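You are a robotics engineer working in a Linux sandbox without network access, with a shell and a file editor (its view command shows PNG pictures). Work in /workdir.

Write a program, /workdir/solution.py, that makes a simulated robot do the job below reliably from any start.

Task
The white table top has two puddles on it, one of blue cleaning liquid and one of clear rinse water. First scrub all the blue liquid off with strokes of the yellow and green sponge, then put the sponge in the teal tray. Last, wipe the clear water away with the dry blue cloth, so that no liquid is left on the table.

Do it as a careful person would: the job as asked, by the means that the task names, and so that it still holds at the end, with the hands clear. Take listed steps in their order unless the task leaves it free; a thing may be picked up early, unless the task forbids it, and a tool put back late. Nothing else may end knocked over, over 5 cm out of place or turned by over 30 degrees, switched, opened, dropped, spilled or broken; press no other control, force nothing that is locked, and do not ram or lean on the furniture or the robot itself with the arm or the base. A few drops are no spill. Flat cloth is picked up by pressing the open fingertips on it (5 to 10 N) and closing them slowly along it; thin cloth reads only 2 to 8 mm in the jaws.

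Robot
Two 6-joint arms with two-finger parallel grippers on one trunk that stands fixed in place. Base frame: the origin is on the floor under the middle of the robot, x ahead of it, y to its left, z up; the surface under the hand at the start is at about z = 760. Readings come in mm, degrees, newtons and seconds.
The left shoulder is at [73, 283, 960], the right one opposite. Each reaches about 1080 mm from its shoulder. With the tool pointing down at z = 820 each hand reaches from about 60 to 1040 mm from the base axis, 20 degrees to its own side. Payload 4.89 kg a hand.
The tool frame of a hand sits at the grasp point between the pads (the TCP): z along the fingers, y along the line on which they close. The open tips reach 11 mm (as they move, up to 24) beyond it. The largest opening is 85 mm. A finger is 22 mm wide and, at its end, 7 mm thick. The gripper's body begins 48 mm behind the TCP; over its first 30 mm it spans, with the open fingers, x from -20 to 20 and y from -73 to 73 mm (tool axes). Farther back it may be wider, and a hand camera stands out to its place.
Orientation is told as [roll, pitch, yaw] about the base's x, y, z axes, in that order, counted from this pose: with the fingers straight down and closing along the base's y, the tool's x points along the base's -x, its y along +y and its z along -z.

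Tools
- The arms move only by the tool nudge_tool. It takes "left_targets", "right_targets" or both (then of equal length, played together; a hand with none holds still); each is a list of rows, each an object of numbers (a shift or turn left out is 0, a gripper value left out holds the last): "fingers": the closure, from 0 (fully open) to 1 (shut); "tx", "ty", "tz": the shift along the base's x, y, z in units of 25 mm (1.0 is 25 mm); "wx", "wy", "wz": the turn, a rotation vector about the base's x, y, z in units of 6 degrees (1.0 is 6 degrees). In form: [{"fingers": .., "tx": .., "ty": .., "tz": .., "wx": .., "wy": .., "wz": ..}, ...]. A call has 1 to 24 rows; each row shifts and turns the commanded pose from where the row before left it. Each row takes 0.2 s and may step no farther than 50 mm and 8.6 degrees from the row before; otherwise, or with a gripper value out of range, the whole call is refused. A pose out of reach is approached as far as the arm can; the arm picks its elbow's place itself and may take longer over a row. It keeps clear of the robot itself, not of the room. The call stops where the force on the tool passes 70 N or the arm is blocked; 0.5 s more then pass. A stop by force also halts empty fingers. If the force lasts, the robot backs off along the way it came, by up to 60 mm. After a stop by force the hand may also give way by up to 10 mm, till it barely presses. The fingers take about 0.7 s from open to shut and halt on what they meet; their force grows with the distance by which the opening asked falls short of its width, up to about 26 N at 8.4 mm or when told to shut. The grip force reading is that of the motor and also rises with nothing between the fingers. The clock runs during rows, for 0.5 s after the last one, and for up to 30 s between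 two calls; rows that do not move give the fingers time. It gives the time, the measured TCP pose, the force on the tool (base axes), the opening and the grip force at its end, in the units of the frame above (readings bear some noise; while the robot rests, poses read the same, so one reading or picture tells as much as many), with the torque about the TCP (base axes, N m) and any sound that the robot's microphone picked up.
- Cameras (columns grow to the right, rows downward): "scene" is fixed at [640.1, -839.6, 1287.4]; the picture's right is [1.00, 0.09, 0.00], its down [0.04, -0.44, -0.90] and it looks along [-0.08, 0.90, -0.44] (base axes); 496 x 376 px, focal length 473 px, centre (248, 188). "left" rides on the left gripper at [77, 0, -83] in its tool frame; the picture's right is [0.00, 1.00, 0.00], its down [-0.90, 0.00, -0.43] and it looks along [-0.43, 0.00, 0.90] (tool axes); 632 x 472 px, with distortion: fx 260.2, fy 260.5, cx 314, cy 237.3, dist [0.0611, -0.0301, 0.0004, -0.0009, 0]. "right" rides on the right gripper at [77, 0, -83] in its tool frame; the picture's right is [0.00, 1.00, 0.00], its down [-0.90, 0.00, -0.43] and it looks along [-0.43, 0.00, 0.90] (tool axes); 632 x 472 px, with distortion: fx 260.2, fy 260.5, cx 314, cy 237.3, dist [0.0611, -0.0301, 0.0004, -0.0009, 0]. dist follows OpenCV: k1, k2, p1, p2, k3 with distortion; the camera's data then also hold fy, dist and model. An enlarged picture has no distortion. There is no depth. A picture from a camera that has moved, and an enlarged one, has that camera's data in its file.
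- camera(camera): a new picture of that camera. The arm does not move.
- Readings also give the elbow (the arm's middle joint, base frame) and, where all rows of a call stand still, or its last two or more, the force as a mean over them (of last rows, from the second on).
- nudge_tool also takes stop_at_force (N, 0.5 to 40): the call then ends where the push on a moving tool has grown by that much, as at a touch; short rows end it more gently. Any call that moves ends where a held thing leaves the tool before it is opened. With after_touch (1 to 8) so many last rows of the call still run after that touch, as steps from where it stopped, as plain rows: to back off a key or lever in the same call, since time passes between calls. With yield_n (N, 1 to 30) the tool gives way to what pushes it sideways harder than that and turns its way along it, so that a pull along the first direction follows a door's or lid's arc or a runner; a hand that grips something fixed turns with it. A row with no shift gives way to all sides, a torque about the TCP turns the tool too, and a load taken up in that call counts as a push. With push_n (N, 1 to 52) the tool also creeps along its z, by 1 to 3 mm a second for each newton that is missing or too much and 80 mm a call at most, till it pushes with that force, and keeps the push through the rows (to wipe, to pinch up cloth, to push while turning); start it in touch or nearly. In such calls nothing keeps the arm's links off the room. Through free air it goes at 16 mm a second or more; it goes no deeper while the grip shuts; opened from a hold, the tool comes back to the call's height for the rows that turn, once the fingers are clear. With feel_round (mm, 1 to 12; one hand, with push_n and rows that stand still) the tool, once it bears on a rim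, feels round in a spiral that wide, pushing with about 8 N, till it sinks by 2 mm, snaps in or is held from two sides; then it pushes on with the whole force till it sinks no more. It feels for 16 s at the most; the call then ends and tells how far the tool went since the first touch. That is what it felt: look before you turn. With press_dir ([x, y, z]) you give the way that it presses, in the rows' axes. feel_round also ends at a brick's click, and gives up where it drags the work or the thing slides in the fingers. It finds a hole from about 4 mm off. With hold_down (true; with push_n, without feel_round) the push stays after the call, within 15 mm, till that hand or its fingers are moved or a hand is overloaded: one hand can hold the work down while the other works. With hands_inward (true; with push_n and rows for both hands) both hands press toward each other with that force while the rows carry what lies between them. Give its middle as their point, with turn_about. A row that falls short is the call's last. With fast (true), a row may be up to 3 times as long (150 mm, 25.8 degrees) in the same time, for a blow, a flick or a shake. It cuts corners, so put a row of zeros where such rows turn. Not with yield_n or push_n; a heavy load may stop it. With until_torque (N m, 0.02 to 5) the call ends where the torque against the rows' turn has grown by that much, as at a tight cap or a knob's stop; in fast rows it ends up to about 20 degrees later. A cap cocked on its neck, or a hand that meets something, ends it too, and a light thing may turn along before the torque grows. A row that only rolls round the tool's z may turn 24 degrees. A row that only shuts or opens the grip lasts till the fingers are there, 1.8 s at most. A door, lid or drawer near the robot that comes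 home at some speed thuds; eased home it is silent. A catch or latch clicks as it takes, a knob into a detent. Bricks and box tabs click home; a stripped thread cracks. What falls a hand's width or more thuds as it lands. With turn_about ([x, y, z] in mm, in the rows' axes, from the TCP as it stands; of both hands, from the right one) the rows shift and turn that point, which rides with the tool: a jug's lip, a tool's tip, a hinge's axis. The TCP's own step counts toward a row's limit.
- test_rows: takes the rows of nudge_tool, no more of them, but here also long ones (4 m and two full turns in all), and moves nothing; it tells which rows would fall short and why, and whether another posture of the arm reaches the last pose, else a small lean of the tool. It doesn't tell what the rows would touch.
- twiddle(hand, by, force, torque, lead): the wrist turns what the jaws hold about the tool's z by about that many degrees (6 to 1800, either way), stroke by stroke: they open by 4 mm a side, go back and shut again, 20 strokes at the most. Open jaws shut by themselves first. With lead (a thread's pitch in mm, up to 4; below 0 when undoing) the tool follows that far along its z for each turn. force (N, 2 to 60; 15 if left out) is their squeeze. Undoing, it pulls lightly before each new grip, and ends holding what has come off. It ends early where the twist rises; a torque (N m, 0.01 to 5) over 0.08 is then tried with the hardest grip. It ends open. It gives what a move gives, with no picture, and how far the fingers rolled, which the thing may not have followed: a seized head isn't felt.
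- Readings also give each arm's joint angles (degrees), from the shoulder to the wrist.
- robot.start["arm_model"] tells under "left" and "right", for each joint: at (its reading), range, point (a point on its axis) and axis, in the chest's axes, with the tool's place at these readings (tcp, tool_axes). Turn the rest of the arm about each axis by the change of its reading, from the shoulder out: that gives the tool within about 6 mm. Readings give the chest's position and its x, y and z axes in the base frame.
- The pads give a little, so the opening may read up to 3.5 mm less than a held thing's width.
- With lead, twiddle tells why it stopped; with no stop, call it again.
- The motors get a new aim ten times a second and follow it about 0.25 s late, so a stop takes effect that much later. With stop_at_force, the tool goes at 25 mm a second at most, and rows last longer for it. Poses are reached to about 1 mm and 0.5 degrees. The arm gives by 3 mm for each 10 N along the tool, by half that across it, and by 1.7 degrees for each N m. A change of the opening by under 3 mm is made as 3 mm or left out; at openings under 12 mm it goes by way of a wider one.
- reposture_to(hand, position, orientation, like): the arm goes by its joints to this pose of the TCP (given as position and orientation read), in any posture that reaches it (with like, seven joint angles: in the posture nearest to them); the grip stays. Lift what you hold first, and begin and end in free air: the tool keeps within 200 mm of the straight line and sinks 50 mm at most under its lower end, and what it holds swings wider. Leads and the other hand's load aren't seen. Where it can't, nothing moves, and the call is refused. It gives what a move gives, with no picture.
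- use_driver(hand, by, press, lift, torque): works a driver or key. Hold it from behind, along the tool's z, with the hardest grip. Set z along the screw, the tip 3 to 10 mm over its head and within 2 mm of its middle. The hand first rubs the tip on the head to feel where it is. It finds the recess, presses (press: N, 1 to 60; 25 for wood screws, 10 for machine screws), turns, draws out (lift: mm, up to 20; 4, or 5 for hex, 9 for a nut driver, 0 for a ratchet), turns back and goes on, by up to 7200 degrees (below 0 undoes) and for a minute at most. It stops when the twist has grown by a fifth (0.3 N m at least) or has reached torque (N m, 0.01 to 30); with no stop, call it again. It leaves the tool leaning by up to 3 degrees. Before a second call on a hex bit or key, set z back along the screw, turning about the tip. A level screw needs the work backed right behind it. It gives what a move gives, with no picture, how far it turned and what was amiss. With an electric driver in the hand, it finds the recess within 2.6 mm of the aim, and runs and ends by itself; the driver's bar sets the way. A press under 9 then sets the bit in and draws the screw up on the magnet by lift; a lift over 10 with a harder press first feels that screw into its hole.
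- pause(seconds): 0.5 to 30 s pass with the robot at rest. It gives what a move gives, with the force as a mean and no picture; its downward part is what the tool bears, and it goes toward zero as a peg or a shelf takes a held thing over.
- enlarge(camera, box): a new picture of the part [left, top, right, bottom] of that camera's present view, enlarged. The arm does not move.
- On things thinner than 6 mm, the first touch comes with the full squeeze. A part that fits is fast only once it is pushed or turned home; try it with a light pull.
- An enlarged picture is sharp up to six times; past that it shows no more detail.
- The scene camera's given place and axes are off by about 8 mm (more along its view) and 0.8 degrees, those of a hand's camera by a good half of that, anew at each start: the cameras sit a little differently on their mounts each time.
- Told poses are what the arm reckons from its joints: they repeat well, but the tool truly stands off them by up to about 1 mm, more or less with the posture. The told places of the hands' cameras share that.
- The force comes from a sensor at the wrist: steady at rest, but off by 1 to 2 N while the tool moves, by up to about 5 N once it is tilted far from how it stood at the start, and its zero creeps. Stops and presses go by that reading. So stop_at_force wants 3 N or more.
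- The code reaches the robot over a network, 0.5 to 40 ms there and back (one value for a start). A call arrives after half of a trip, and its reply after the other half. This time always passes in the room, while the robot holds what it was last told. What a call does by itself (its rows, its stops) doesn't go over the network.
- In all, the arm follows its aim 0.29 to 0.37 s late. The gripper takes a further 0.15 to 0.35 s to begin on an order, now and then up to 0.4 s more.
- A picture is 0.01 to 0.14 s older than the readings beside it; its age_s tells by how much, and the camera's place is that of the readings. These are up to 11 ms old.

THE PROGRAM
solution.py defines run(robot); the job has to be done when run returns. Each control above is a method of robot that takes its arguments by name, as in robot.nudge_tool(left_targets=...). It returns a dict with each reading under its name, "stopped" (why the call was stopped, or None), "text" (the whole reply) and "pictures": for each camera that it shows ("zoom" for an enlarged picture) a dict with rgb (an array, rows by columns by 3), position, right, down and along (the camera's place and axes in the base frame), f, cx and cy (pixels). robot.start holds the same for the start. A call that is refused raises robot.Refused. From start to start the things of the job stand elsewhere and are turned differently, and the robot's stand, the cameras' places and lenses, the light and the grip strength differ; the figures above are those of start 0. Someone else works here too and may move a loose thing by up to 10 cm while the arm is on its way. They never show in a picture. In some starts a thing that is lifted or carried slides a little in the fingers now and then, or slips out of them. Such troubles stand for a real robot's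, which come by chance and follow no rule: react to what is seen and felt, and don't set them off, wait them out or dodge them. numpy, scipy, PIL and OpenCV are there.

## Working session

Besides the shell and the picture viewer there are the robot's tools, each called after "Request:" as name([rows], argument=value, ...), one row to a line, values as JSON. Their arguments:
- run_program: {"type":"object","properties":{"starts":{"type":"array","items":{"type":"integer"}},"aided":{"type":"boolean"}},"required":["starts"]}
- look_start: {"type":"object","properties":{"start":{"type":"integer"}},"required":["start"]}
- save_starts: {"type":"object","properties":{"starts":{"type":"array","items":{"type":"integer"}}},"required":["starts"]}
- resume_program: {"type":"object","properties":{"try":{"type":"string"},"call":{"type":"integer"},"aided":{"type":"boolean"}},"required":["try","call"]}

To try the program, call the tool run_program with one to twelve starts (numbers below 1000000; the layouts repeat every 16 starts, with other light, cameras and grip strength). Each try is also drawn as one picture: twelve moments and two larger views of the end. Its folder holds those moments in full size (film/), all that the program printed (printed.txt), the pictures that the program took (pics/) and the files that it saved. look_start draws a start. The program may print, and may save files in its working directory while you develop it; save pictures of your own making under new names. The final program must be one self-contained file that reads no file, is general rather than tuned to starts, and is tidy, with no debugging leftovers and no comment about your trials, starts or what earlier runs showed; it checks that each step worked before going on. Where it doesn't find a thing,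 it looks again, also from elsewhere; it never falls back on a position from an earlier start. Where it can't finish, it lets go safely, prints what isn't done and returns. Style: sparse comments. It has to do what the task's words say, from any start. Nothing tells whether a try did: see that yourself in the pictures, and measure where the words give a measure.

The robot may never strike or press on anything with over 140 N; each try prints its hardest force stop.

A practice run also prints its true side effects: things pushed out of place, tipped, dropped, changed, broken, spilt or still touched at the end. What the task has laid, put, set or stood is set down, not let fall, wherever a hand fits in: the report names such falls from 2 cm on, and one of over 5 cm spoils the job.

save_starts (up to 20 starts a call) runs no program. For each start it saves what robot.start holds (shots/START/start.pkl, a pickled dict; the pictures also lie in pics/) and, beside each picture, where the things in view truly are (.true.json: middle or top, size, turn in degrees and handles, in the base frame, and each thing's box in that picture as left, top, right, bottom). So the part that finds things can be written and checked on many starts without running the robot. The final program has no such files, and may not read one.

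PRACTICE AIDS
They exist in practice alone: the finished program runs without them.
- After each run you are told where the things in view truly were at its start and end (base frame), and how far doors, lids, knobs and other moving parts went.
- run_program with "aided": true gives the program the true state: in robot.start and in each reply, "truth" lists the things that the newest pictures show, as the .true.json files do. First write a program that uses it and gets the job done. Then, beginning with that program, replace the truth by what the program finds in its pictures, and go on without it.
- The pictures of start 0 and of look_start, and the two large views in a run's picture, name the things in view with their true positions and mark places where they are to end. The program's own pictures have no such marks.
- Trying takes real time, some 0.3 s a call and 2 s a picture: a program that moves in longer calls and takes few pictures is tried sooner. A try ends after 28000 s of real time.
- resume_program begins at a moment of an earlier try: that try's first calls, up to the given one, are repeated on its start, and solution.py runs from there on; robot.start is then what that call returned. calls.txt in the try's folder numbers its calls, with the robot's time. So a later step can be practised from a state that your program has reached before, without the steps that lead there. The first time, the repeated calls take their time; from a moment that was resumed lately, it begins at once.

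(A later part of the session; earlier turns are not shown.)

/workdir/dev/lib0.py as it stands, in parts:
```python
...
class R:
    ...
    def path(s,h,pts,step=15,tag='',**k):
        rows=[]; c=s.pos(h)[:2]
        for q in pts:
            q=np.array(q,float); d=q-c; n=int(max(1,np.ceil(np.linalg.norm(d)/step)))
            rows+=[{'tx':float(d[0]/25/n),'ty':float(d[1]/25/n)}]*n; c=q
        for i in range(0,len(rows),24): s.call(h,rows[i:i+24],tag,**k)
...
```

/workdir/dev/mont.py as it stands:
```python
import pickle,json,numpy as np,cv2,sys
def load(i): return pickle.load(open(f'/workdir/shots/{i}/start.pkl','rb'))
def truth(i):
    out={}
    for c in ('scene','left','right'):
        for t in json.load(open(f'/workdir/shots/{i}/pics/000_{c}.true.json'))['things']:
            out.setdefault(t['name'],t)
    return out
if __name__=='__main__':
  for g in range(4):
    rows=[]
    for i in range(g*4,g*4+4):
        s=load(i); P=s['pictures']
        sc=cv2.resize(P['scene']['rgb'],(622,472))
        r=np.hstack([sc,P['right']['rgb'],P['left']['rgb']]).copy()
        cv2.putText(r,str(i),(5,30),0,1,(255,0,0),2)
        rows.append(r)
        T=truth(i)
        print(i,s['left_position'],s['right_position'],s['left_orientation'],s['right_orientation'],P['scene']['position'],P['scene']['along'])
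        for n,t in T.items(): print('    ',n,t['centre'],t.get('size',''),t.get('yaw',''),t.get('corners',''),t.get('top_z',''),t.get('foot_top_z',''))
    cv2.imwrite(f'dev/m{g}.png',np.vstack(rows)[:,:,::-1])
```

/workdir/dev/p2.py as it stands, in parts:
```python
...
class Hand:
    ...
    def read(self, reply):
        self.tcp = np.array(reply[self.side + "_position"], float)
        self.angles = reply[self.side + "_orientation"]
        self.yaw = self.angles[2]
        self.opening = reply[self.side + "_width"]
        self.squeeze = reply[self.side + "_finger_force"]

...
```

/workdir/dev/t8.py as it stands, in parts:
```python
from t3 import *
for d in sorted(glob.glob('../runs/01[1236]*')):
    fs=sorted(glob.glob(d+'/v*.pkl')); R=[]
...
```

Request:
run_program(starts=[40016,51218,62420,73622,84823,96026,107227,118430])

```text
start 40016: the program ran to its end; ended at 194 s after 100 calls; force stops 0; side effects: none; picture: runs/017_start40016/film.png
truly, at the start (base frame, mm): sponge middle [654.0, -189.0, 776.0]; printed tray middle [708.0, 159.0, 771.0], turned 96.0 degrees; microfibre cloth middle [898.0, 325.0, 763.0], its own corners [[811.0, 419.0, 763.0], [805.0, 243.0, 763.0], [980.0, 236.0, 764.0], [987.0, 410.0, 763.0]], 100% lying open; spool scale tare button middle [849.0, -375.0, 779.0], slid to -0.0 (shut 0.0, open 2.0); flat-nose pliers middle [718.0, 568.0, 766.0], turned -90.0 degrees; printed cable clip middle [800.0, 566.0, 767.0], turned -10.0 degrees; spool scale middle [935.0, -320.0, 769.0], turned -90.0 degrees; flat-nose pliers handle middle [685.0, 597.0, 766.0], turned to -0.0 degrees (shut 0.0, open 28.0); printed cable clip middle [803.0, 594.0, 767.0], turned 10.0 degrees; marker pen middle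 [925.0, -455.0, 769.0], turned -2.0 degrees; outer right roller middle [796.0, 709.0, 860.0], turned to 0.0 degrees (shut 0.0, open 360.0); small filament spool middle [939.0, 549.0, 783.0], turned -50.0 degrees; long-nose pliers middle [648.0, 681.0, 766.0], turned -90.0 degrees; filament spool middle [735.0, 761.0, 951.0], turned -90.0 degrees; long-nose pliers handle middle [593.0, 684.0, 766.0], turned to -0.0 degrees (shut 0.0, open 28.0); sanding block middle [885.0, 102.0, 775.0], turned 0.0 degrees
truly, at the end (base frame, mm): sponge middle [709.0, 156.0, 778.0]; printed tray middle [708.0, 159.0, 771.0], turned 96.0 degrees; microfibre cloth middle [898.0, 321.0, 770.0], its own corners [[797.0, 368.0, 763.0], [886.0, 219.0, 763.0], [984.0, 266.0, 764.0], [912.0, 415.0, 763.0]], 72% lying open; flat-nose pliers middle [718.0, 568.0, 766.0], turned -90.0 degrees; flat-nose pliers handle middle [685.0, 597.0, 766.0], turned to -0.0 degrees (shut 0.0, open 28.0); long-nose pliers handle middle [593.0, 684.0, 766.0], turned to -0.0 degrees (shut 0.0, open 28.0); long-nose pliers middle [648.0, 681.0, 766.0], turned -90.0 degrees
truly, parts that move: spool scale tare button slides from 0 (shut) to 2 (open) mm: -0 at the start, -0 to -0 on the way, -0 at the end; flat-nose pliers handle turns from 0 (shut) to 28 (open) degrees: -0 at the start, -0 to -0 on the way, -0 at the end; outer right roller turns from 0 (shut) to 360 (open) degrees: 0 at the start, 0 to 0 on the way, 0 at the end; long-nose pliers handle turns from 0 (shut) to 28 (open) degrees: -0 at the start, -0 to -0 on the way, -0 at the end; end nippers handle turns from 0 (shut) to 28 (open) degrees: -0 at the start, -0 to -0 on the way, -0 at the end
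Done.

start 51218: the program ran to its end; ended at 187 s after 102 calls; force stops 0; side effects: none; picture: runs/017_start51218/film.png
truly, at the start (base frame, mm): sponge middle [570.0, -232.0, 776.0]; printed tray middle [691.0, -4.0, 771.0], turned 94.0 degrees; microfibre cloth middle [848.0, 325.0, 763.0], its own corners [[761.0, 419.0, 763.0], [755.0, 243.0, 763.0], [930.0, 236.0, 764.0], [937.0, 410.0, 763.0]], 100% lying open; spool scale tare button middle [799.0, -375.0, 779.0], slid to -0.0 (shut 0.0, open 2.0)
truly, at the end (base frame, mm): sponge middle [692.0, -7.0, 778.0]; printed tray middle [691.0, -4.0, 771.0], turned 94.0 degrees; microfibre cloth middle [841.0, 337.0, 769.0], its own corners [[744.0, 345.0, 763.0], [761.0, 272.0, 763.0], [931.0, 286.0, 764.0], [853.0, 426.0, 763.0]], 67% lying open; flat-nose pliers middle [668.0, 568.0, 766.0], turned -90.0 degrees; flat-nose pliers handle middle [635.0, 597.0, 766.0], turned to -0.0 degrees (shut 0.0, open 28.0); long-nose pliers middle [598.0, 681.0, 766.0], turned -90.0 degrees; long-nose pliers handle middle [543.0, 684.0, 766.0], turned to -0.0 degrees (shut 0.0, open 28.0); spool scale tare button middle [799.0, -375.0, 779.0], slid to -0.0 (shut 0.0, open 2.0); filament spool middle [685.0, 761.0, 951.0], turned -90.0 degrees; printed cable clip middle [750.0, 566.0, 767.0], turned -10.0 degrees; printed cable clip middle [753.0, 594.0, 767.0], turned 10.0 degrees
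truly, parts that move: spool scale tare button slides from 0 (shut) to 2 (open) mm: -0 at the start, -0 to -0 on the way, -0 at the end; flat-nose pliers handle turns from 0 (shut) to 28 (open) degrees: -0 at the start, -0 to -0 on the way, -0 at the end; long-nose pliers handle turns from 0 (shut) to 28 (open) degrees: -0 at the start, -0 to -0 on the way, -0 at the end; end nippers handle turns from 0 (shut) to 28 (open) degrees: -0 at the start, -0 to -0 on the way, -0 at the end
Done.

start 62420: the program ran to its end; ended at 190 s after 100 calls; force stops 0; side effects: none; picture: runs/017_start62420/film.png
truly, at the start (base frame, mm): sponge middle [551.0, -186.0, 776.0]; printed tray middle [537.0, 61.0, 771.0], turned 169.0 degrees; microfibre cloth middle [798.0, 375.0, 763.0], its own corners [[711.0, 469.0, 763.0], [705.0, 293.0, 763.0], [880.0, 286.0, 764.0], [887.0, 460.0, 763.0]], 100% lying open; sanding block middle [785.0, 152.0, 775.0], turned 0.0 degrees; spool scale tare button middle [749.0, -325.0, 779.0], slid to -0.0 (shut 0.0, open 2.0); spool scale middle [835.0, -270.0, 769.0], turned -90.0 degrees; flat-nose pliers middle [618.0, 618.0, 766.0], turned -90.0 degrees; smooth build plate middle [871.0, -15.0, 761.0], turned -90.0 degrees; printed cable clip middle [700.0, 616.0, 767.0], turned -10.0 degrees
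truly, at the end (base frame, mm): sponge middle [540.0, 61.0, 778.0]; printed tray middle [537.0, 61.0, 771.0], turned 169.0 degrees; microfibre cloth middle [796.0, 376.0, 766.0], its own corners [[700.0, 388.0, 763.0], [706.0, 312.0, 763.0], [881.0, 300.0, 764.0], [855.0, 469.0, 763.0]], 78% lying open; flat-nose pliers middle [618.0, 618.0, 766.0], turned -90.0 degrees; flat-nose pliers handle middle [585.0, 647.0, 766.0], turned to -0.0 degrees (shut 0.0, open 28.0); spool scale tare button middle [749.0, -325.0, 779.0], slid to -0.0 (shut 0.0, open 2.0); printed cable clip middle [700.0, 616.0, 767.0], turned -10.0 degrees; long-nose pliers middle [548.0, 731.0, 766.0], turned -90.0 degrees; long-nose pliers handle middle [493.0, 734.0, 766.0], turned to -0.0 degrees (shut 0.0, open 28.0); printed cable clip middle [703.0, 644.0, 767.0], turned 10.0 degrees; test cube middle [750.0, -610.0, 772.0], turned 78.0 degrees
truly, parts that move: spool scale tare button slides from 0 (shut) to 2 (open) mm: -0 at the start, -0 to -0 on the way, -0 at the end; flat-nose pliers handle turns from 0 (shut) to 28 (open) degrees: -0 at the start, -0 to -0 on the way, -0 at the end; long-nose pliers handle turns from 0 (shut) to 28 (open) degrees: -0 at the start, -0 to -0 on the way, -0 at the end; plate cleaner trigger turns from 0 (shut) to 20 (open) degrees: -0 at the start, -0 to -0 on the way, -0 at the end
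Done.

start 73622: the program ran to its end; ended at 192 s after 104 calls; force stops 0; side effects: none; picture: runs/017_start73622/film.png
truly, at the start (base frame, mm): sponge middle [639.0, -107.0, 776.0]; printed tray middle [499.0, -24.0, 771.0], turned -172.0 degrees; microfibre cloth middle [798.0, 325.0, 763.0], its own corners [[711.0, 419.0, 763.0], [705.0, 243.0, 763.0], [880.0, 236.0, 764.0], [887.0, 410.0, 763.0]], 100% lying open; spool scale tare button middle [749.0, -375.0, 779.0], slid to -0.0 (shut 0.0, open 2.0); sanding block middle [785.0, 102.0, 775.0], turned 0.0 degrees; flat-nose pliers middle [618.0, 568.0, 766.0], turned -90.0 degrees; spool scale middle [835.0, -320.0, 769.0], turned -90.0 degrees; printed cable clip middle [700.0, 566.0, 767.0], turned -10.0 degrees; smooth build plate middle [871.0, -65.0, 761.0], turned -90.0 degrees; flat-nose pliers handle middle [585.0, 597.0, 766.0], turned to -0.0 degrees (shut 0.0, open 28.0); printed cable clip middle [703.0, 594.0, 767.0], turned 10.0 degrees; small filament spool middle [839.0, 549.0, 783.0], turned -50.0 degrees; marker pen middle [825.0, -455.0, 769.0], turned -2.0 degrees; failed print middle [929.0, 115.0, 771.0], turned -91.0 degrees; purge curl middle [980.0, -212.0, 766.0], turned 50.0 degrees; long-nose pliers middle [548.0, 681.0, 766.0], turned -90.0 degrees
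truly, at the end (base frame, mm): sponge middle [501.0, -24.0, 778.0]; printed tray middle [499.0, -24.0, 771.0], turned -172.0 degrees; microfibre cloth middle [793.0, 317.0, 766.0], its own corners [[695.0, 332.0, 763.0], [700.0, 260.0, 763.0], [875.0, 237.0, 764.0], [853.0, 407.0, 763.0]], 78% lying open; flat-nose pliers middle [618.0, 568.0, 766.0], turned -90.0 degrees; flat-nose pliers handle middle [585.0, 597.0, 766.0], turned to -0.0 degrees (shut 0.0, open 28.0); spool scale tare button middle [749.0, -375.0, 779.0], slid to -0.0 (shut 0.0, open 2.0); long-nose pliers middle [548.0, 681.0, 766.0], turned -90.0 degrees; printed cable clip middle [700.0, 566.0, 767.0], turned -10.0 degrees; printed cable clip middle [703.0, 594.0, 767.0], turned 10.0 degrees
truly, parts that move: spool scale tare button slides from 0 (shut) to 2 (open) mm: -0 at the start, -0 to -0 on the way, -0 at the end; flat-nose pliers handle turns from 0 (shut) to 28 (open) degrees: -0 at the start, -0 to -0 on the way, -0 at the end; long-nose pliers handle turns from 0 (shut) to 28 (open) degrees: -0 at the start, -0 to -0 on the way, -0 at the end; plate cleaner trigger turns from 0 (shut) to 20 (open) degrees: -0 at the start, -0 to -0 on the way, -0 at the end
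Done.

start 84823: the program ran to its end; ended at 196 s after 104 calls; force stops 0; side effects: none; picture: runs/017_start84823/film.png
truly, at the start (base frame, mm): sponge middle [630.0, -232.0, 776.0]; printed tray middle [646.0, 7.0, 771.0], turned -124.0 degrees; microfibre cloth middle [848.0, 325.0, 763.0], its own corners [[761.0, 419.0, 763.0], [755.0, 243.0, 763.0], [930.0, 236.0, 764.0], [937.0, 410.0, 763.0]], 100% lying open; spool scale tare button middle [799.0, -375.0, 779.0], slid to -0.0 (shut 0.0, open 2.0); sanding block middle [835.0, 102.0, 775.0], turned 0.0 degrees; spool scale middle [885.0, -320.0, 769.0], turned -90.0 degrees; flat-nose pliers middle [668.0, 568.0, 766.0], turned -90.0 degrees
truly, at the end (base frame, mm): sponge middle [647.0, 9.0, 778.0]; printed tray middle [646.0, 7.0, 771.0], turned -124.0 degrees; microfibre cloth middle [846.0, 314.0, 767.0], its own corners [[747.0, 343.0, 763.0], [762.0, 243.0, 763.0], [926.0, 234.0, 764.0], [911.0, 405.0, 763.0]], 79% lying open; flat-nose pliers middle [668.0, 568.0, 766.0], turned -90.0 degrees; flat-nose pliers handle middle [635.0, 597.0, 766.0], turned to -0.0 degrees (shut 0.0, open 28.0); long-nose pliers middle [598.0, 681.0, 766.0], turned -90.0 degrees; long-nose pliers handle middle [543.0, 684.0, 766.0], turned to -0.0 degrees (shut 0.0, open 28.0); spool scale tare button middle [799.0, -375.0, 779.0], slid to -0.0 (shut 0.0, open 2.0); printed cable clip middle [750.0, 566.0, 767.0], turned -10.0 degrees; printed cable clip middle [753.0, 594.0, 767.0], turned 10.0 degrees
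truly, parts that move: spool scale tare button slides from 0 (shut) to 2 (open) mm: -0 at the start, -0 to -0 on the way, -0 at the end; flat-nose pliers handle turns from 0 (shut) to 28 (open) degrees: -0 at the start, -0 to -0 on the way, -0 at the end; long-nose pliers handle turns from 0 (shut) to 28 (open) degrees: -0 at the start, -0 to -0 on the way, -0 at the end; plate cleaner trigger turns from 0 (shut) to 20 (open) degrees: -0 at the start, -0 to -0 on the way, -0 at the end
Done.

start 96026: the program ran to its end; ended at 198 s after 106 calls; force stops 0; side effects: none; picture: runs/017_start96026/film.png
truly, at the start (base frame, mm): sponge middle [720.0, -137.0, 776.0]; printed tray middle [614.0, 7.0, 771.0], turned 40.0 degrees; microfibre cloth middle [848.0, 325.0, 763.0], its own corners [[761.0, 419.0, 763.0], [755.0, 243.0, 763.0], [930.0, 236.0, 764.0], [937.0, 410.0, 763.0]], 100% lying open; spool scale tare button middle [799.0, -375.0, 779.0], slid to -0.0 (shut 0.0, open 2.0); spool scale middle [885.0, -320.0, 769.0], turned -90.0 degrees; marker pen middle [875.0, -455.0, 769.0], turned -2.0 degrees; flat-nose pliers middle [668.0, 568.0, 766.0], turned -90.0 degrees; flat-nose pliers handle middle [635.0, 597.0, 766.0], turned to -0.0 degrees (shut 0.0, open 28.0); printed cable clip middle [750.0, 566.0, 767.0], turned -10.0 degrees; smooth build plate middle [921.0, -65.0, 761.0], turned -90.0 degrees; printed cable clip middle [753.0, 594.0, 767.0], turned 10.0 degrees; filament spool middle [685.0, 761.0, 951.0], turned -90.0 degrees; long-nose pliers middle [598.0, 681.0, 766.0], turned -90.0 degrees; support scrap middle [1032.0, -285.0, 770.0], turned -65.0 degrees; purge curl middle [1030.0, -212.0, 766.0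], turned 50.0 degrees; purge curl middle [1028.0, -360.0, 766.0], turned -170.0 degrees
truly, at the end (base frame, mm): sponge middle [617.0, 8.0, 778.0]; printed tray middle [614.0, 7.0, 771.0], turned 40.0 degrees; microfibre cloth middle [843.0, 324.0, 769.0], its own corners [[743.0, 345.0, 763.0], [756.0, 265.0, 763.0], [931.0, 263.0, 764.0], [897.0, 417.0, 763.0]], 73% lying open; flat-nose pliers middle [668.0, 568.0, 766.0], turned -90.0 degrees; flat-nose pliers handle middle [635.0, 597.0, 766.0], turned to -0.0 degrees (shut 0.0, open 28.0); long-nose pliers middle [598.0, 681.0, 766.0], turned -90.0 degrees; long-nose pliers handle middle [543.0, 684.0, 766.0], turned to -0.0 degrees (shut 0.0, open 28.0); spool scale tare button middle [799.0, -375.0, 779.0], slid to -0.0 (shut 0.0, open 2.0); printed cable clip middle [750.0, 566.0, 767.0], turned -10.0 degrees; printed cable clip middle [753.0, 594.0, 767.0], turned 10.0 degrees
truly, parts that move: spool scale tare button slides from 0 (shut) to 2 (open) mm: -0 at the start, -0 to -0 on the way, -0 at the end; flat-nose pliers handle turns from 0 (shut) to 28 (open) degrees: -0 at the start, -0 to -0 on the way, -0 at the end; long-nose pliers handle turns from 0 (shut) to 28 (open) degrees: -0 at the start, -0 to -0 on the way, -0 at the end; outer right roller turns from 0 (shut) to 360 (open) degrees: 0 at the start, 0 to 0 on the way, 0 at the end
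Done.

start 107227: the program ran to its end; ended at 188 s after 100 calls; force stops 0; side effects: none; picture: runs/017_start107227/film.png
truly, at the start (base frame, mm): sponge middle [566.0, -201.0, 776.0]; printed tray middle [608.0, -18.0, 771.0], turned 99.0 degrees; microfibre cloth middle [798.0, 275.0, 763.0], its own corners [[711.0, 369.0, 763.0], [705.0, 193.0, 763.0], [880.0, 186.0, 764.0], [887.0, 360.0, 763.0]], 100% lying open; sanding block middle [785.0, 52.0, 775.0], turned 0.0 degrees; spool scale tare button middle [749.0, -425.0, 779.0], slid to -0.0 (shut 0.0, open 2.0); spool scale middle [835.0, -370.0, 769.0], turned -90.0 degrees; flat-nose pliers middle [618.0, 518.0, 766.0], turned -90.0 degrees
truly, at the end (base frame, mm): sponge middle [609.0, -19.0, 778.0]; printed tray middle [608.0, -18.0, 771.0], turned 99.0 degrees; microfibre cloth middle [793.0, 273.0, 766.0], its own corners [[692.0, 291.0, 763.0], [706.0, 210.0, 763.0], [881.0, 204.0, 764.0], [843.0, 373.0, 763.0]], 78% lying open; flat-nose pliers middle [618.0, 518.0, 766.0], turned -90.0 degrees; flat-nose pliers handle middle [585.0, 547.0, 766.0], turned to -0.0 degrees (shut 0.0, open 28.0); long-nose pliers middle [548.0, 631.0, 766.0], turned -90.0 degrees; filament spool middle [635.0, 711.0, 951.0], turned -90.0 degrees; long-nose pliers handle middle [493.0, 634.0, 766.0], turned to -0.0 degrees (shut 0.0, open 28.0); printed cable clip middle [700.0, 516.0, 767.0], turned -10.0 degrees; spool scale tare button middle [749.0, -425.0, 779.0], slid to -0.0 (shut 0.0, open 2.0); printed cable clip middle [703.0, 544.0, 767.0], turned 10.0 degrees; dryer tube middle [634.0, 762.0, 1169.0]; support scrap middle [543.0, 716.0, 773.0], turned -82.0 degrees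; dryer door middle [581.0, 807.0, 958.0], turned to 0.0 degrees (shut 0.0, open 92.0)
truly, parts that move: spool scale tare button slides from 0 (shut) to 2 (open) mm: -0 at the start, -0 to -0 on the way, -0 at the end; flat-nose pliers handle turns from 0 (shut) to 28 (open) degrees: -0 at the start, -0 to -0 on the way, -0 at the end; long-nose pliers handle turns from 0 (shut) to 28 (open) degrees: -0 at the start, -0 to -0 on the way, -0 at the end; dryer door turns from 0 (shut) to 92 (open) degrees: 0 at the start, 0 to 0 on the way, 0 at the end; plate cleaner trigger turns from 0 (shut) to 20 (open) degrees: -0 at the start, -0 to -0 on the way, -0 at the end; end nippers handle turns from 0 (shut) to 28 (open) degrees: -0 at the start, -0 to -0 on the way, -0 at the end
Done.

start 118430: the program ran to its end; ended at 196 s after 102 calls; force stops 0; side effects: none; picture: runs/017_start118430/film.png
truly, at the start (base frame, mm): sponge middle [580.0, -256.0, 776.0]; printed tray middle [638.0, -63.0, 771.0], turned -57.0 degrees; microfibre cloth middle [848.0, 275.0, 763.0], its own corners [[761.0, 369.0, 763.0], [755.0, 193.0, 763.0], [930.0, 186.0, 764.0], [937.0, 360.0, 763.0]], 100% lying open; spool scale tare button middle [799.0, -425.0, 779.0], slid to -0.0 (shut 0.0, open 2.0); sanding block middle [835.0, 52.0, 775.0], turned 0.0 degrees; spool scale middle [885.0, -370.0, 769.0], turned -90.0 degrees; marker pen middle [875.0, -505.0, 769.0], turned -2.0 degrees
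truly, at the end (base frame, mm): sponge middle [639.0, -64.0, 778.0]; printed tray middle [638.0, -63.0, 771.0], turned -57.0 degrees; microfibre cloth middle [844.0, 270.0, 766.0], its own corners [[746.0, 290.0, 763.0], [759.0, 193.0, 763.0], [934.0, 205.0, 765.0], [896.0, 372.0, 763.0]], 81% lying open; flat-nose pliers middle [668.0, 518.0, 766.0], turned -90.0 degrees; flat-nose pliers handle middle [635.0, 547.0, 766.0], turned to -0.0 degrees (shut 0.0, open 28.0); long-nose pliers handle middle [543.0, 634.0, 766.0], turned to -0.0 degrees (shut 0.0, open 28.0); long-nose pliers middle [598.0, 631.0, 766.0], turned -90.0 degrees; filament spool middle [685.0, 711.0, 951.0], turned -90.0 degrees; printed cable clip middle [750.0, 516.0, 767.0], turned -10.0 degrees; printed cable clip middle [753.0, 544.0, 767.0], turned 10.0 degrees; spool scale tare button middle [799.0, -425.0, 779.0], slid to -0.0 (shut 0.0, open 2.0); dryer tube middle [684.0, 762.0, 1169.0]; support scrap middle [593.0, 716.0, 773.0], turned -82.0 degrees; dryer door middle [631.0, 807.0, 958.0], turned to 0.0 degrees (shut 0.0, open 92.0)
truly, parts that move: spool scale tare button slides from 0 (shut) to 2 (open) mm: -0 at the start, -0 to -0 on the way, -0 at the end; flat-nose pliers handle turns from 0 (shut) to 28 (open) degrees: -0 at the start, -0 to -0 on the way, -0 at the end; long-nose pliers handle turns from 0 (shut) to 28 (open) degrees: -0 at the start, -0 to -0 on the way, -0 at the end; dryer door turns from 0 (shut) to 92 (open) degrees: 0 at the start, 0 to 0 on the way, 0 at the end; plate cleaner trigger turns from 0 (shut) to 20 (open) degrees: -0 at the start, -0 to -0 on the way, -0 at the end; inner right roller turns from 0 (shut) to 360 (open) degrees: -0.6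 at the start, -0.6 to -0.6 on the way, -0.6 at the end
Done.
```

```bash
cd /workdir/dev; cat > chk.py <<'E'
# per run: end scene | blue before/after | water before/after (contrast stretched)
import sys,glob,json,cv2,numpy as np,os
from mont import truth
def flat(f,c,half):
    j=json.load(open(f[:-4]+'.json')); im=cv2.imread(f)
    g=np.dstack(np.mgrid[-half[0]:half[0],-half[1]:half[1]]).astype(float)+c
    P=np.dstack([g,np.full(g.shape[:2],760.)])-j['position']
    r=P@np.array([j['right'],j['down'],j['along']]).T
    x,y=r[...,0]/r[...,2],r[...,1]/r[...,2]; k=j['dist']; r2=np.minimum(x*x+y*y,2.6); s=1+k[0]*r2+k[1]*r2*r2
    return cv2.remap(im,(j['f']*x*s+j['cx']).astype('f4'),(j['fy']*y*s+j['cy']).astype('f4'),cv2.INTER_LINEAR)
def st(im,g):
    m=np.median(im.reshape(-1,3),0); return np.clip((im-m)*g+190,0,255).astype('u1')
small=lambda im,w: cv2.resize(im,(w,110),interpolation=cv2.INTER_AREA)
tiles=[]
for d in sorted(sum((glob.glob('../runs/'+a+'*') for a in sys.argv[1:]),[]),key=lambda d:(d[:11],int(d.split('start')[1]))):
    i=int(d.split('start')[1])%16
    c=np.array(truth(i)['microfibre cloth']['centre'][:2])-[898,325]+[650,348]
    L=sorted(glob.glob(d+'/pics/*_left.png')); R=sorted(glob.glob(d+'/pics/*_right.png'))
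    j=json.load(open(R[4][:-4]+'.json')); b=np.array(j['position'][:2])+[62,0]
    end=cv2.imread(sorted(glob.glob(d+'/film/*.png'))[-1]); end=end[int(end.shape[0]*.3):,60:-60]
    end=cv2.resize(end,(400,220),interpolation=cv2.INTER_AREA)
    B=np.vstack([small(flat(f,b,(100,160)),176) for f in (R[4],R[-4])])
    W=np.vstack([small(st(flat(f,c,(95,95)),2.5),110) for f in (L[1],L[-1])])
    t=np.hstack([end,B,W]); cv2.putText(t,os.path.basename(d),(5,20),0,.6,(0,0,255),2); tiles.append(t)
while len(tiles)%2: tiles.append(tiles[0]*0)
cv2.imwrite('t.png',np.vstack([np.hstack(tiles[i:i+2]) for i in range(0,len(tiles),2)]))
E
python3 chk.py 017
```

```text
(no output)
```

View /workdir/dev/t.png

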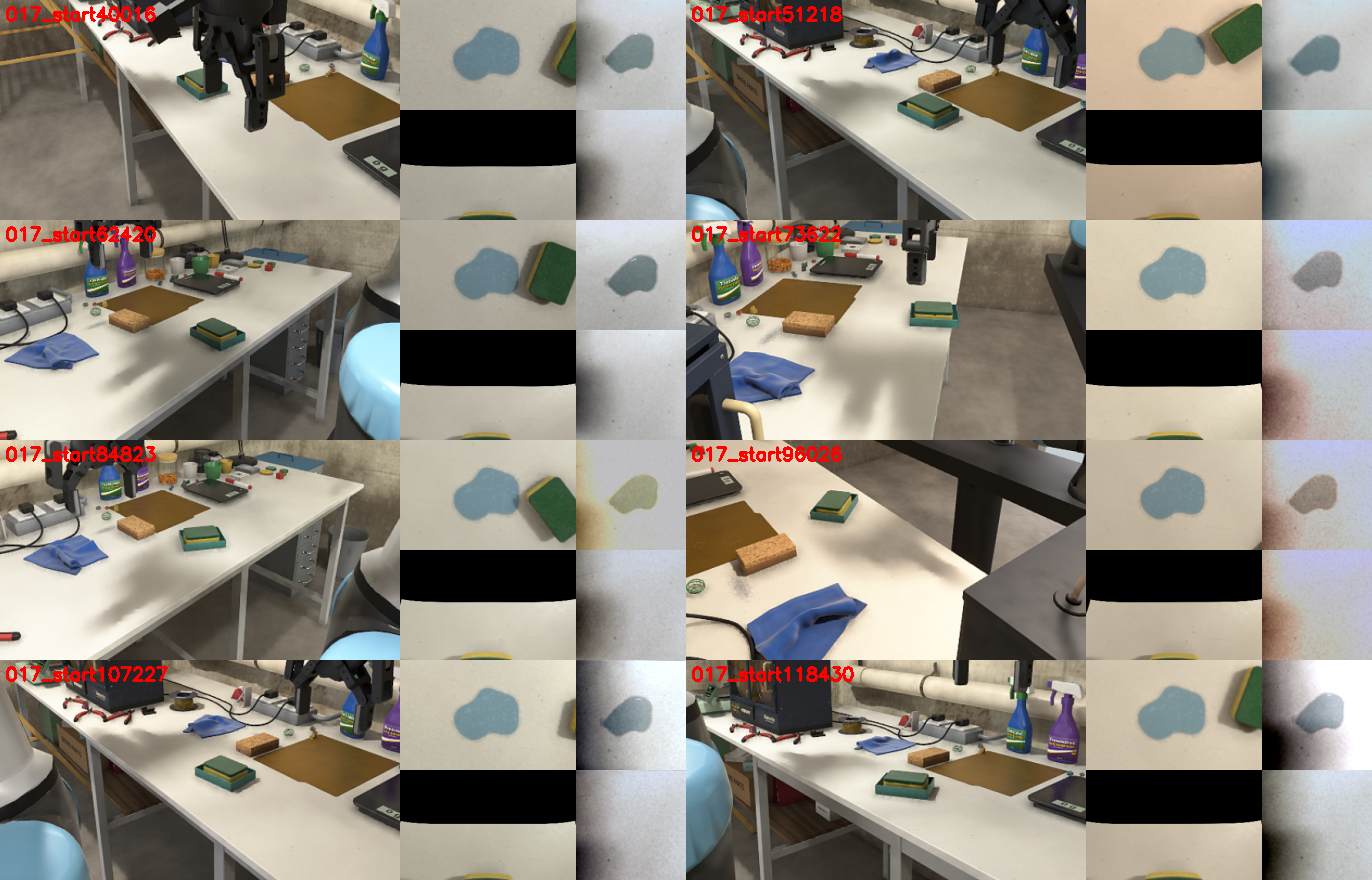

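```bash
cd /workdir/dev; python3 - <<'E'
s=open('chk.py').read()
s=s.replace("B=np.vstack([small(flat(f,b,(100,160)),176) for f in (R[4],R[-4])])","B=np.vstack([small(flat(R[4],b,(100,160)),176),small(np.max([flat(f,b,(100,160)) for f in R[-6:-3]],0),176)])")
open('chk.py','w').write(s)
print([n%16 for n in (200001,311123,422245,533368,644489,755612,866733,977855)])
E
```

```text
[1, 3, 5, 8, 9, 12, 13, 15]
```

Request:
run_program(starts=[200001,311123,422245,533368,644489,755612,866733,977855])

```text
start 200001: the program ran to its end; ended at 200 s after 104 calls; force stops 0; side effects: none; picture: runs/018_start200001/film.png
truly, at the start (base frame, mm): sponge middle [760.0, -301.0, 776.0]; printed tray middle [602.0, 44.0, 771.0], turned 165.0 degrees; microfibre cloth middle [898.0, 375.0, 763.0], its own corners [[811.0, 469.0, 763.0], [805.0, 293.0, 763.0], [980.0, 286.0, 764.0], [987.0, 460.0, 763.0]], 100% lying open; spool scale tare button middle [849.0, -325.0, 779.0], slid to -0.0 (shut 0.0, open 2.0)
truly, at the end (base frame, mm): sponge middle [605.0, 43.0, 778.0]; printed tray middle [602.0, 44.0, 771.0], turned 165.0 degrees; microfibre cloth middle [893.0, 374.0, 767.0], its own corners [[793.0, 387.0, 763.0], [807.0, 306.0, 763.0], [982.0, 306.0, 764.0], [945.0, 474.0, 763.0]], 80% lying open; flat-nose pliers middle [718.0, 618.0, 766.0], turned -90.0 degrees; flat-nose pliers handle middle [685.0, 647.0, 766.0], turned to -0.0 degrees (shut 0.0, open 28.0)
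truly, parts that move: spool scale tare button slides from 0 (shut) to 2 (open) mm: -0 at the start, -0 to -0 on the way, -0 at the end; flat-nose pliers handle turns from 0 (shut) to 28 (open) degrees: -0 at the start, -0 to -0 on the way, -0 at the end; long-nose pliers handle turns from 0 (shut) to 28 (open) degrees: -0 at the start, -0 to -0 on the way, -0 at the end; end nippers handle turns from 0 (shut) to 28 (open) degrees: -0 at the start, -0 to -0 on the way, -0 at the end
Done.

start 311123: the program ran to its end; ended at 188 s after 101 calls; force stops 0; side effects: none; picture: runs/018_start311123/film.png
truly, at the start (base frame, mm): sponge middle [635.0, -179.0, 776.0]; printed tray middle [691.0, 173.0, 771.0], turned 56.0 degrees; microfibre cloth middle [848.0, 375.0, 763.0], its own corners [[761.0, 469.0, 763.0], [755.0, 293.0, 763.0], [930.0, 286.0, 764.0], [937.0, 460.0, 763.0]], 100% lying open; sanding block middle [835.0, 152.0, 775.0], turned 0.0 degrees; flat-nose pliers middle [668.0, 618.0, 766.0], turned -90.0 degrees; spool scale tare button middle [799.0, -325.0, 779.0], slid to -0.0 (shut 0.0, open 2.0); printed cable clip middle [750.0, 616.0, 767.0], turned -10.0 degrees; flat-nose pliers handle middle [635.0, 647.0, 766.0], turned to -0.0 degrees (shut 0.0, open 28.0); printed cable clip middle [753.0, 644.0, 767.0], turned 10.0 degrees; small filament spool middle [889.0, 599.0, 783.0], turned -50.0 degrees; spool scale middle [885.0, -270.0, 769.0], turned -90.0 degrees; failed print middle [979.0, 165.0, 771.0], turned -91.0 degrees
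truly, at the end (base frame, mm): sponge middle [692.0, 177.0, 778.0]; printed tray middle [691.0, 173.0, 771.0], turned 56.0 degrees; microfibre cloth middle [843.0, 375.0, 767.0], its own corners [[742.0, 386.0, 763.0], [754.0, 320.0, 763.0], [927.0, 301.0, 764.0], [896.0, 470.0, 763.0]], 77% lying open; flat-nose pliers middle [668.0, 618.0, 766.0], turned -90.0 degrees; flat-nose pliers handle middle [635.0, 647.0, 766.0], turned to -0.0 degrees (shut 0.0, open 28.0); spool scale tare button middle [799.0, -325.0, 779.0], slid to -0.0 (shut 0.0, open 2.0); long-nose pliers middle [598.0, 731.0, 766.0], turned -90.0 degrees; long-nose pliers handle middle [543.0, 734.0, 766.0], turned to -0.0 degrees (shut 0.0, open 28.0)
truly, parts that move: spool scale tare button slides from 0 (shut) to 2 (open) mm: -0 at the start, -0 to -0 on the way, -0 at the end; flat-nose pliers handle turns from 0 (shut) to 28 (open) degrees: -0 at the start, -0 to -0 on the way, -0 at the end; long-nose pliers handle turns from 0 (shut) to 28 (open) degrees: -0 at the start, -0 to -0 on the way, -0 at the end; plate cleaner trigger turns from 0 (shut) to 20 (open) degrees: -0 at the start, -0 to -0 on the way, -0 at the end
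Done.

start 422245: the program ran to its end; ended at 185 s after 100 calls; force stops 0; side effects: none; picture: runs/018_start422245/film.png
truly, at the start (base frame, mm): sponge middle [703.0, -270.0, 776.0]; printed tray middle [677.0, -7.0, 771.0], turned 155.0 degrees; microfibre cloth middle [898.0, 275.0, 763.0], its own corners [[811.0, 369.0, 763.0], [805.0, 193.0, 763.0], [980.0, 186.0, 764.0], [987.0, 360.0, 763.0]], 100% lying open; spool scale tare button middle [849.0, -425.0, 779.0], slid to -0.0 (shut 0.0, open 2.0); spool scale middle [935.0, -370.0, 769.0], turned -90.0 degrees; flat-nose pliers middle [718.0, 518.0, 766.0], turned -90.0 degrees; marker pen middle [925.0, -505.0, 769.0], turned -2.0 degrees; flat-nose pliers handle middle [685.0, 547.0, 766.0], turned to -0.0 degrees (shut 0.0, open 28.0); printed cable clip middle [800.0, 516.0, 767.0], turned -10.0 degrees
truly, at the end (base frame, mm): sponge middle [681.0, -9.0, 778.0]; printed tray middle [676.0, -7.0, 771.0], turned 155.0 degrees; microfibre cloth middle [892.0, 271.0, 767.0], its own corners [[789.0, 277.0, 763.0], [808.0, 205.0, 763.0], [983.0, 208.0, 764.0], [935.0, 370.0, 763.0]], 76% lying open; flat-nose pliers handle middle [685.0, 547.0, 766.0], turned to -0.0 degrees (shut 0.0, open 28.0); long-nose pliers handle middle [593.0, 634.0, 766.0], turned to -0.0 degrees (shut 0.0, open 28.0); flat-nose pliers middle [718.0, 518.0, 766.0], turned -90.0 degrees; long-nose pliers middle [648.0, 631.0, 766.0], turned -90.0 degrees
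truly, parts that move: spool scale tare button slides from 0 (shut) to 2 (open) mm: -0 at the start, -0 to -0 on the way, -0 at the end; flat-nose pliers handle turns from 0 (shut) to 28 (open) degrees: -0 at the start, -0 to -0 on the way, -0 at the end; long-nose pliers handle turns from 0 (shut) to 28 (open) degrees: -0 at the start, -0 to -0 on the way, -0 at the end; end nippers handle turns from 0 (shut) to 28 (open) degrees: -0 at the start, -0 to -0 on the way, -0 at the end
Done.

start 533368: the program ran to its end; ended at 198 s after 104 calls; force stops 0; side effects: none; picture: runs/018_start533368/film.png
truly, at the start (base frame, mm): sponge middle [691.0, -230.0, 776.0]; printed tray middle [705.0, -93.0, 771.0], turned 87.0 degrees; microfibre cloth middle [848.0, 275.0, 763.0], its own corners [[761.0, 369.0, 763.0], [755.0, 193.0, 763.0], [930.0, 186.0, 764.0], [937.0, 360.0, 763.0]], 100% lying open; sanding block middle [835.0, 52.0, 775.0], turned 0.0 degrees; spool scale tare button middle [799.0, -425.0, 779.0], slid to -0.0 (shut 0.0, open 2.0)
truly, at the end (base frame, mm): sponge middle [707.0, -91.0, 778.0]; printed tray middle [704.0, -93.0, 771.0], turned 87.0 degrees; microfibre cloth middle [844.0, 271.0, 769.0], its own corners [[742.0, 290.0, 763.0], [757.0, 213.0, 763.0], [931.0, 210.0, 764.0], [898.0, 364.0, 763.0]], 72% lying open; flat-nose pliers middle [668.0, 518.0, 766.0], turned -90.0 degrees; flat-nose pliers handle middle [635.0, 547.0, 766.0], turned to -0.0 degrees (shut 0.0, open 28.0); long-nose pliers handle middle [543.0, 634.0, 766.0], turned to -0.0 degrees (shut 0.0, open 28.0); long-nose pliers middle [598.0, 631.0, 766.0], turned -90.0 degrees; printed cable clip middle [750.0, 516.0, 767.0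], turned -10.0 degrees; spool scale tare button middle [799.0, -425.0, 779.0], slid to -0.0 (shut 0.0, open 2.0); printed cable clip middle [753.0, 544.0, 767.0], turned 10.0 degrees; dryer tube middle [684.0, 762.0, 1169.0]; dryer door middle [631.0, 807.0, 958.0], turned to 0.0 degrees (shut 0.0, open 92.0)
truly, parts that move: spool scale tare button slides from 0 (shut) to 2 (open) mm: -0 at the start, -0 to -0 on the way, -0 at the end; flat-nose pliers handle turns from 0 (shut) to 28 (open) degrees: -0 at the start, -0 to -0 on the way, -0 at the end; long-nose pliers handle turns from 0 (shut) to 28 (open) degrees: -0 at the start, -0 to -0 on the way, -0 at the end; dryer door turns from 0 (shut) to 92 (open) degrees: 0 at the start, 0 to 0 on the way, 0 at the end; end nippers handle turns from 0 (shut) to 28 (open) degrees: -0 at the start, -0 to -0 on the way, -0 at the end
Done.

start 644489: the program ran to its end; ended at 187 s after 100 calls; force stops 0; side effects: none; picture: runs/018_start644489/film.png
truly, at the start (base frame, mm): sponge middle [599.0, -91.0, 776.0]; printed tray middle [557.0, 54.0, 771.0], turned -47.0 degrees; microfibre cloth middle [848.0, 325.0, 763.0], its own corners [[761.0, 419.0, 763.0], [755.0, 243.0, 763.0], [930.0, 236.0, 764.0], [937.0, 410.0, 763.0]], 100% lying open; spool scale tare button middle [799.0, -375.0, 779.0], slid to -0.0 (shut 0.0, open 2.0); flat-nose pliers middle [668.0, 568.0, 766.0], turned -90.0 degrees; flat-nose pliers handle middle [635.0, 597.0, 766.0], turned to -0.0 degrees (shut 0.0, open 28.0); spool scale middle [885.0, -320.0, 769.0], turned -90.0 degrees; printed cable clip middle [750.0, 566.0, 767.0], turned -10.0 degrees
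truly, at the end (base frame, mm): sponge middle [559.0, 52.0, 778.0]; printed tray middle [557.0, 54.0, 771.0], turned -47.0 degrees; microfibre cloth middle [845.0, 323.0, 767.0], its own corners [[745.0, 352.0, 763.0], [761.0, 249.0, 763.0], [935.0, 263.0, 766.0], [902.0, 426.0, 763.0]], 82% lying open; flat-nose pliers middle [668.0, 568.0, 766.0], turned -90.0 degrees; flat-nose pliers handle middle [635.0, 597.0, 766.0], turned to -0.0 degrees (shut 0.0, open 28.0); long-nose pliers middle [598.0, 681.0, 766.0], turned -90.0 degrees; long-nose pliers handle middle [543.0, 684.0, 766.0], turned to -0.0 degrees (shut 0.0, open 28.0); spool scale tare button middle [799.0, -375.0, 779.0], slid to -0.0 (shut 0.0, open 2.0); printed cable clip middle [750.0, 566.0, 767.0], turned -10.0 degrees; printed cable clip middle [753.0, 594.0, 767.0], turned 10.0 degrees
truly, parts that move: spool scale tare button slides from 0 (shut) to 2 (open) mm: -0 at the start, -0 to -0 on the way, -0 at the end; flat-nose pliers handle turns from 0 (shut) to 28 (open) degrees: -0 at the start, -0 to -0 on the way, -0 at the end; long-nose pliers handle turns from 0 (shut) to 28 (open) degrees: -0 at the start, -0 to -0 on the way, -0 at the end; plate cleaner trigger turns from 0 (shut) to 20 (open) degrees: -0 at the start, -0 to -0 on the way, -0 at the end
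Done.

start 755612: the program ran to its end; ended at 200 s after 104 calls; force stops 0; side effects: none; picture: runs/018_start755612/film.png
truly, at the start (base frame, mm): sponge middle [593.0, -239.0, 776.0]; printed tray middle [691.0, 50.0, 771.0], turned -165.0 degrees; microfibre cloth middle [848.0, 275.0, 763.0], its own corners [[761.0, 369.0, 763.0], [755.0, 193.0, 763.0], [930.0, 186.0, 764.0], [937.0, 360.0, 763.0]], 100% lying open; spool scale tare button middle [799.0, -425.0, 779.0], slid to -0.0 (shut 0.0, open 2.0); spool scale middle [885.0, -370.0, 769.0], turned -90.0 degrees; smooth build plate middle [921.0, -115.0, 761.0], turned -90.0 degrees; marker pen middle [875.0, -505.0, 769.0], turned -2.0 degrees; flat-nose pliers middle [668.0, 518.0, 766.0], turned -90.0 degrees; sanding block middle [835.0, 52.0, 775.0], turned 0.0 degrees; flat-nose pliers handle middle [635.0, 547.0, 766.0], turned to -0.0 degrees (shut 0.0, open 28.0)
truly, at the end (base frame, mm): sponge middle [695.0, 50.0, 778.0]; printed tray middle [691.0, 50.0, 771.0], turned -165.0 degrees; microfibre cloth middle [844.0, 273.0, 766.0], its own corners [[743.0, 292.0, 763.0], [758.0, 206.0, 763.0], [933.0, 207.0, 764.0], [897.0, 374.0, 763.0]], 80% lying open; flat-nose pliers middle [668.0, 518.0, 766.0], turned -90.0 degrees; flat-nose pliers handle middle [635.0, 547.0, 766.0], turned to -0.0 degrees (shut 0.0, open 28.0); long-nose pliers handle middle [543.0, 634.0, 766.0], turned to -0.0 degrees (shut 0.0, open 28.0); long-nose pliers middle [598.0, 631.0, 766.0], turned -90.0 degrees; printed cable clip middle [750.0, 516.0, 767.0], turned -10.0 degrees; spool scale tare button middle [799.0, -425.0, 779.0], slid to -0.0 (shut 0.0, open 2.0); printed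 cable clip middle [753.0, 544.0, 767.0], turned 10.0 degrees
truly, parts that move: spool scale tare button slides from 0 (shut) to 2 (open) mm: -0 at the start, -0 to -0 on the way, -0 at the end; flat-nose pliers handle turns from 0 (shut) to 28 (open) degrees: -0 at the start, -0 to -0 on the way, -0 at the end; long-nose pliers handle turns from 0 (shut) to 28 (open) degrees: -0 at the start, -0 to -0 on the way, -0 at the end; outer right roller turns from 0 (shut) to 360 (open) degrees: 0 at the start, 0 to 0 on the way, 0 at the end
Done.

start 866733: the program ran to its end; ended at 197 s after 100 calls; force stops 0; side effects: none; picture: runs/018_start866733/film.png
truly, at the start (base frame, mm): sponge middle [623.0, -185.0, 776.0]; printed tray middle [671.0, 43.0, 771.0], turned 107.0 degrees; microfibre cloth middle [848.0, 325.0, 763.0], its own corners [[761.0, 419.0, 763.0], [755.0, 243.0, 763.0], [930.0, 236.0, 764.0], [937.0, 410.0, 763.0]], 100% lying open; spool scale tare button middle [799.0, -375.0, 779.0], slid to -0.0 (shut 0.0, open 2.0); spool scale middle [885.0, -320.0, 769.0], turned -90.0 degrees; marker pen middle [875.0, -455.0, 769.0], turned -2.0 degrees; sanding block middle [835.0, 102.0, 775.0], turned 0.0 degrees
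truly, at the end (base frame, mm): sponge middle [671.0, 41.0, 778.0]; printed tray middle [671.0, 43.0, 771.0], turned 107.0 degrees; microfibre cloth middle [844.0, 317.0, 766.0], its own corners [[742.0, 336.0, 763.0], [759.0, 251.0, 763.0], [933.0, 251.0, 764.0], [894.0, 416.0, 763.0]], 78% lying open; flat-nose pliers middle [668.0, 568.0, 766.0], turned -90.0 degrees; flat-nose pliers handle middle [635.0, 597.0, 766.0], turned to -0.0 degrees (shut 0.0, open 28.0); long-nose pliers middle [598.0, 681.0, 766.0], turned -90.0 degrees; long-nose pliers handle middle [543.0, 684.0, 766.0], turned to -0.0 degrees (shut 0.0, open 28.0); spool scale tare button middle [799.0, -375.0, 779.0], slid to -0.0 (shut 0.0, open 2.0); printed cable clip middle [750.0, 566.0, 767.0], turned -10.0 degrees; printed cable clip middle [753.0, 594.0, 767.0], turned 10.0 degrees
truly, parts that move: spool scale tare button slides from 0 (shut) to 2 (open) mm: -0 at the start, -0 to -0 on the way, -0 at the end; flat-nose pliers handle turns from 0 (shut) to 28 (open) degrees: -0 at the start, -0 to -0 on the way, -0 at the end; long-nose pliers handle turns from 0 (shut) to 28 (open) degrees: -0 at the start, -0 to -0 on the way, -0 at the end
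Done.

start 977855: the program ran to its end; ended at 190 s after 102 calls; force stops 0; side effects: none; picture: runs/018_start977855/film.png
truly, at the start (base frame, mm): sponge middle [530.0, -215.0, 776.0]; printed tray middle [558.0, 79.0, 771.0], turned 102.0 degrees; microfibre cloth middle [798.0, 325.0, 763.0], its own corners [[711.0, 419.0, 763.0], [705.0, 243.0, 763.0], [880.0, 236.0, 764.0], [887.0, 410.0, 763.0]], 100% lying open; spool scale tare button middle [749.0, -375.0, 779.0], slid to -0.0 (shut 0.0, open 2.0); spool scale middle [835.0, -320.0, 769.0], turned -90.0 degrees; marker pen middle [825.0, -455.0, 769.0], turned -2.0 degrees; support scrap middle [982.0, -285.0, 770.0], turned -65.0 degrees; purge curl middle [978.0, -360.0, 766.0], turned -170.0 degrees; purge curl middle [980.0, -212.0, 766.0], turned 50.0 degrees; support scrap middle [995.0, -318.0, 768.0], turned -140.0 degrees; smooth build plate middle [871.0, -65.0, 761.0], turned -90.0 degrees; purge curl middle [998.0, -235.0, 764.0], turned 120.0 degrees; lid middle [1065.0, -270.0, 867.0], turned -90.0 degrees; printed plant pot middle [975.0, -460.0, 790.0], turned -90.0 degrees; fit gauge middle [890.0, -540.0, 768.0], turned -90.0 degrees; sanding block middle [785.0, 102.0, 775.0], turned 0.0 degrees
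truly, at the end (base frame, mm): sponge middle [558.0, 76.0, 778.0]; printed tray middle [558.0, 79.0, 771.0], turned 102.0 degrees; microfibre cloth middle [797.0, 313.0, 767.0], its own corners [[735.0, 360.0, 763.0], [717.0, 237.0, 763.0], [877.0, 238.0, 764.0], [861.0, 408.0, 763.0]], 77% lying open; flat-nose pliers middle [618.0, 568.0, 766.0], turned -90.0 degrees; flat-nose pliers handle middle [585.0, 597.0, 766.0], turned to -0.0 degrees (shut 0.0, open 28.0); spool scale tare button middle [749.0, -375.0, 779.0], slid to -0.0 (shut 0.0, open 2.0); long-nose pliers middle [548.0, 681.0, 766.0], turned -90.0 degrees; long-nose pliers handle middle [493.0, 684.0, 766.0], turned to -0.0 degrees (shut 0.0, open 28.0); printed cable clip middle [700.0, 566.0, 767.0], turned -10.0 degrees; printed cable clip middle [703.0, 594.0, 767.0], turned 10.0 degrees
truly, parts that move: spool scale tare button slides from 0 (shut) to 2 (open) mm: -0 at the start, -0 to -0 on the way, -0 at the end; flat-nose pliers handle turns from 0 (shut) to 28 (open) degrees: -0 at the start, -0 to -0 on the way, -0 at the end; long-nose pliers handle turns from 0 (shut) to 28 (open) degrees: -0 at the start, -0 to -0 on the way, -0 at the end
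Done.
```

```bash
cd /workdir/dev; python3 chk.py 018; cp ../solution.py final_v3.py; cmp ../solution.py ../runs/018_start977855/solution.py && echo same
```

```text
same
```

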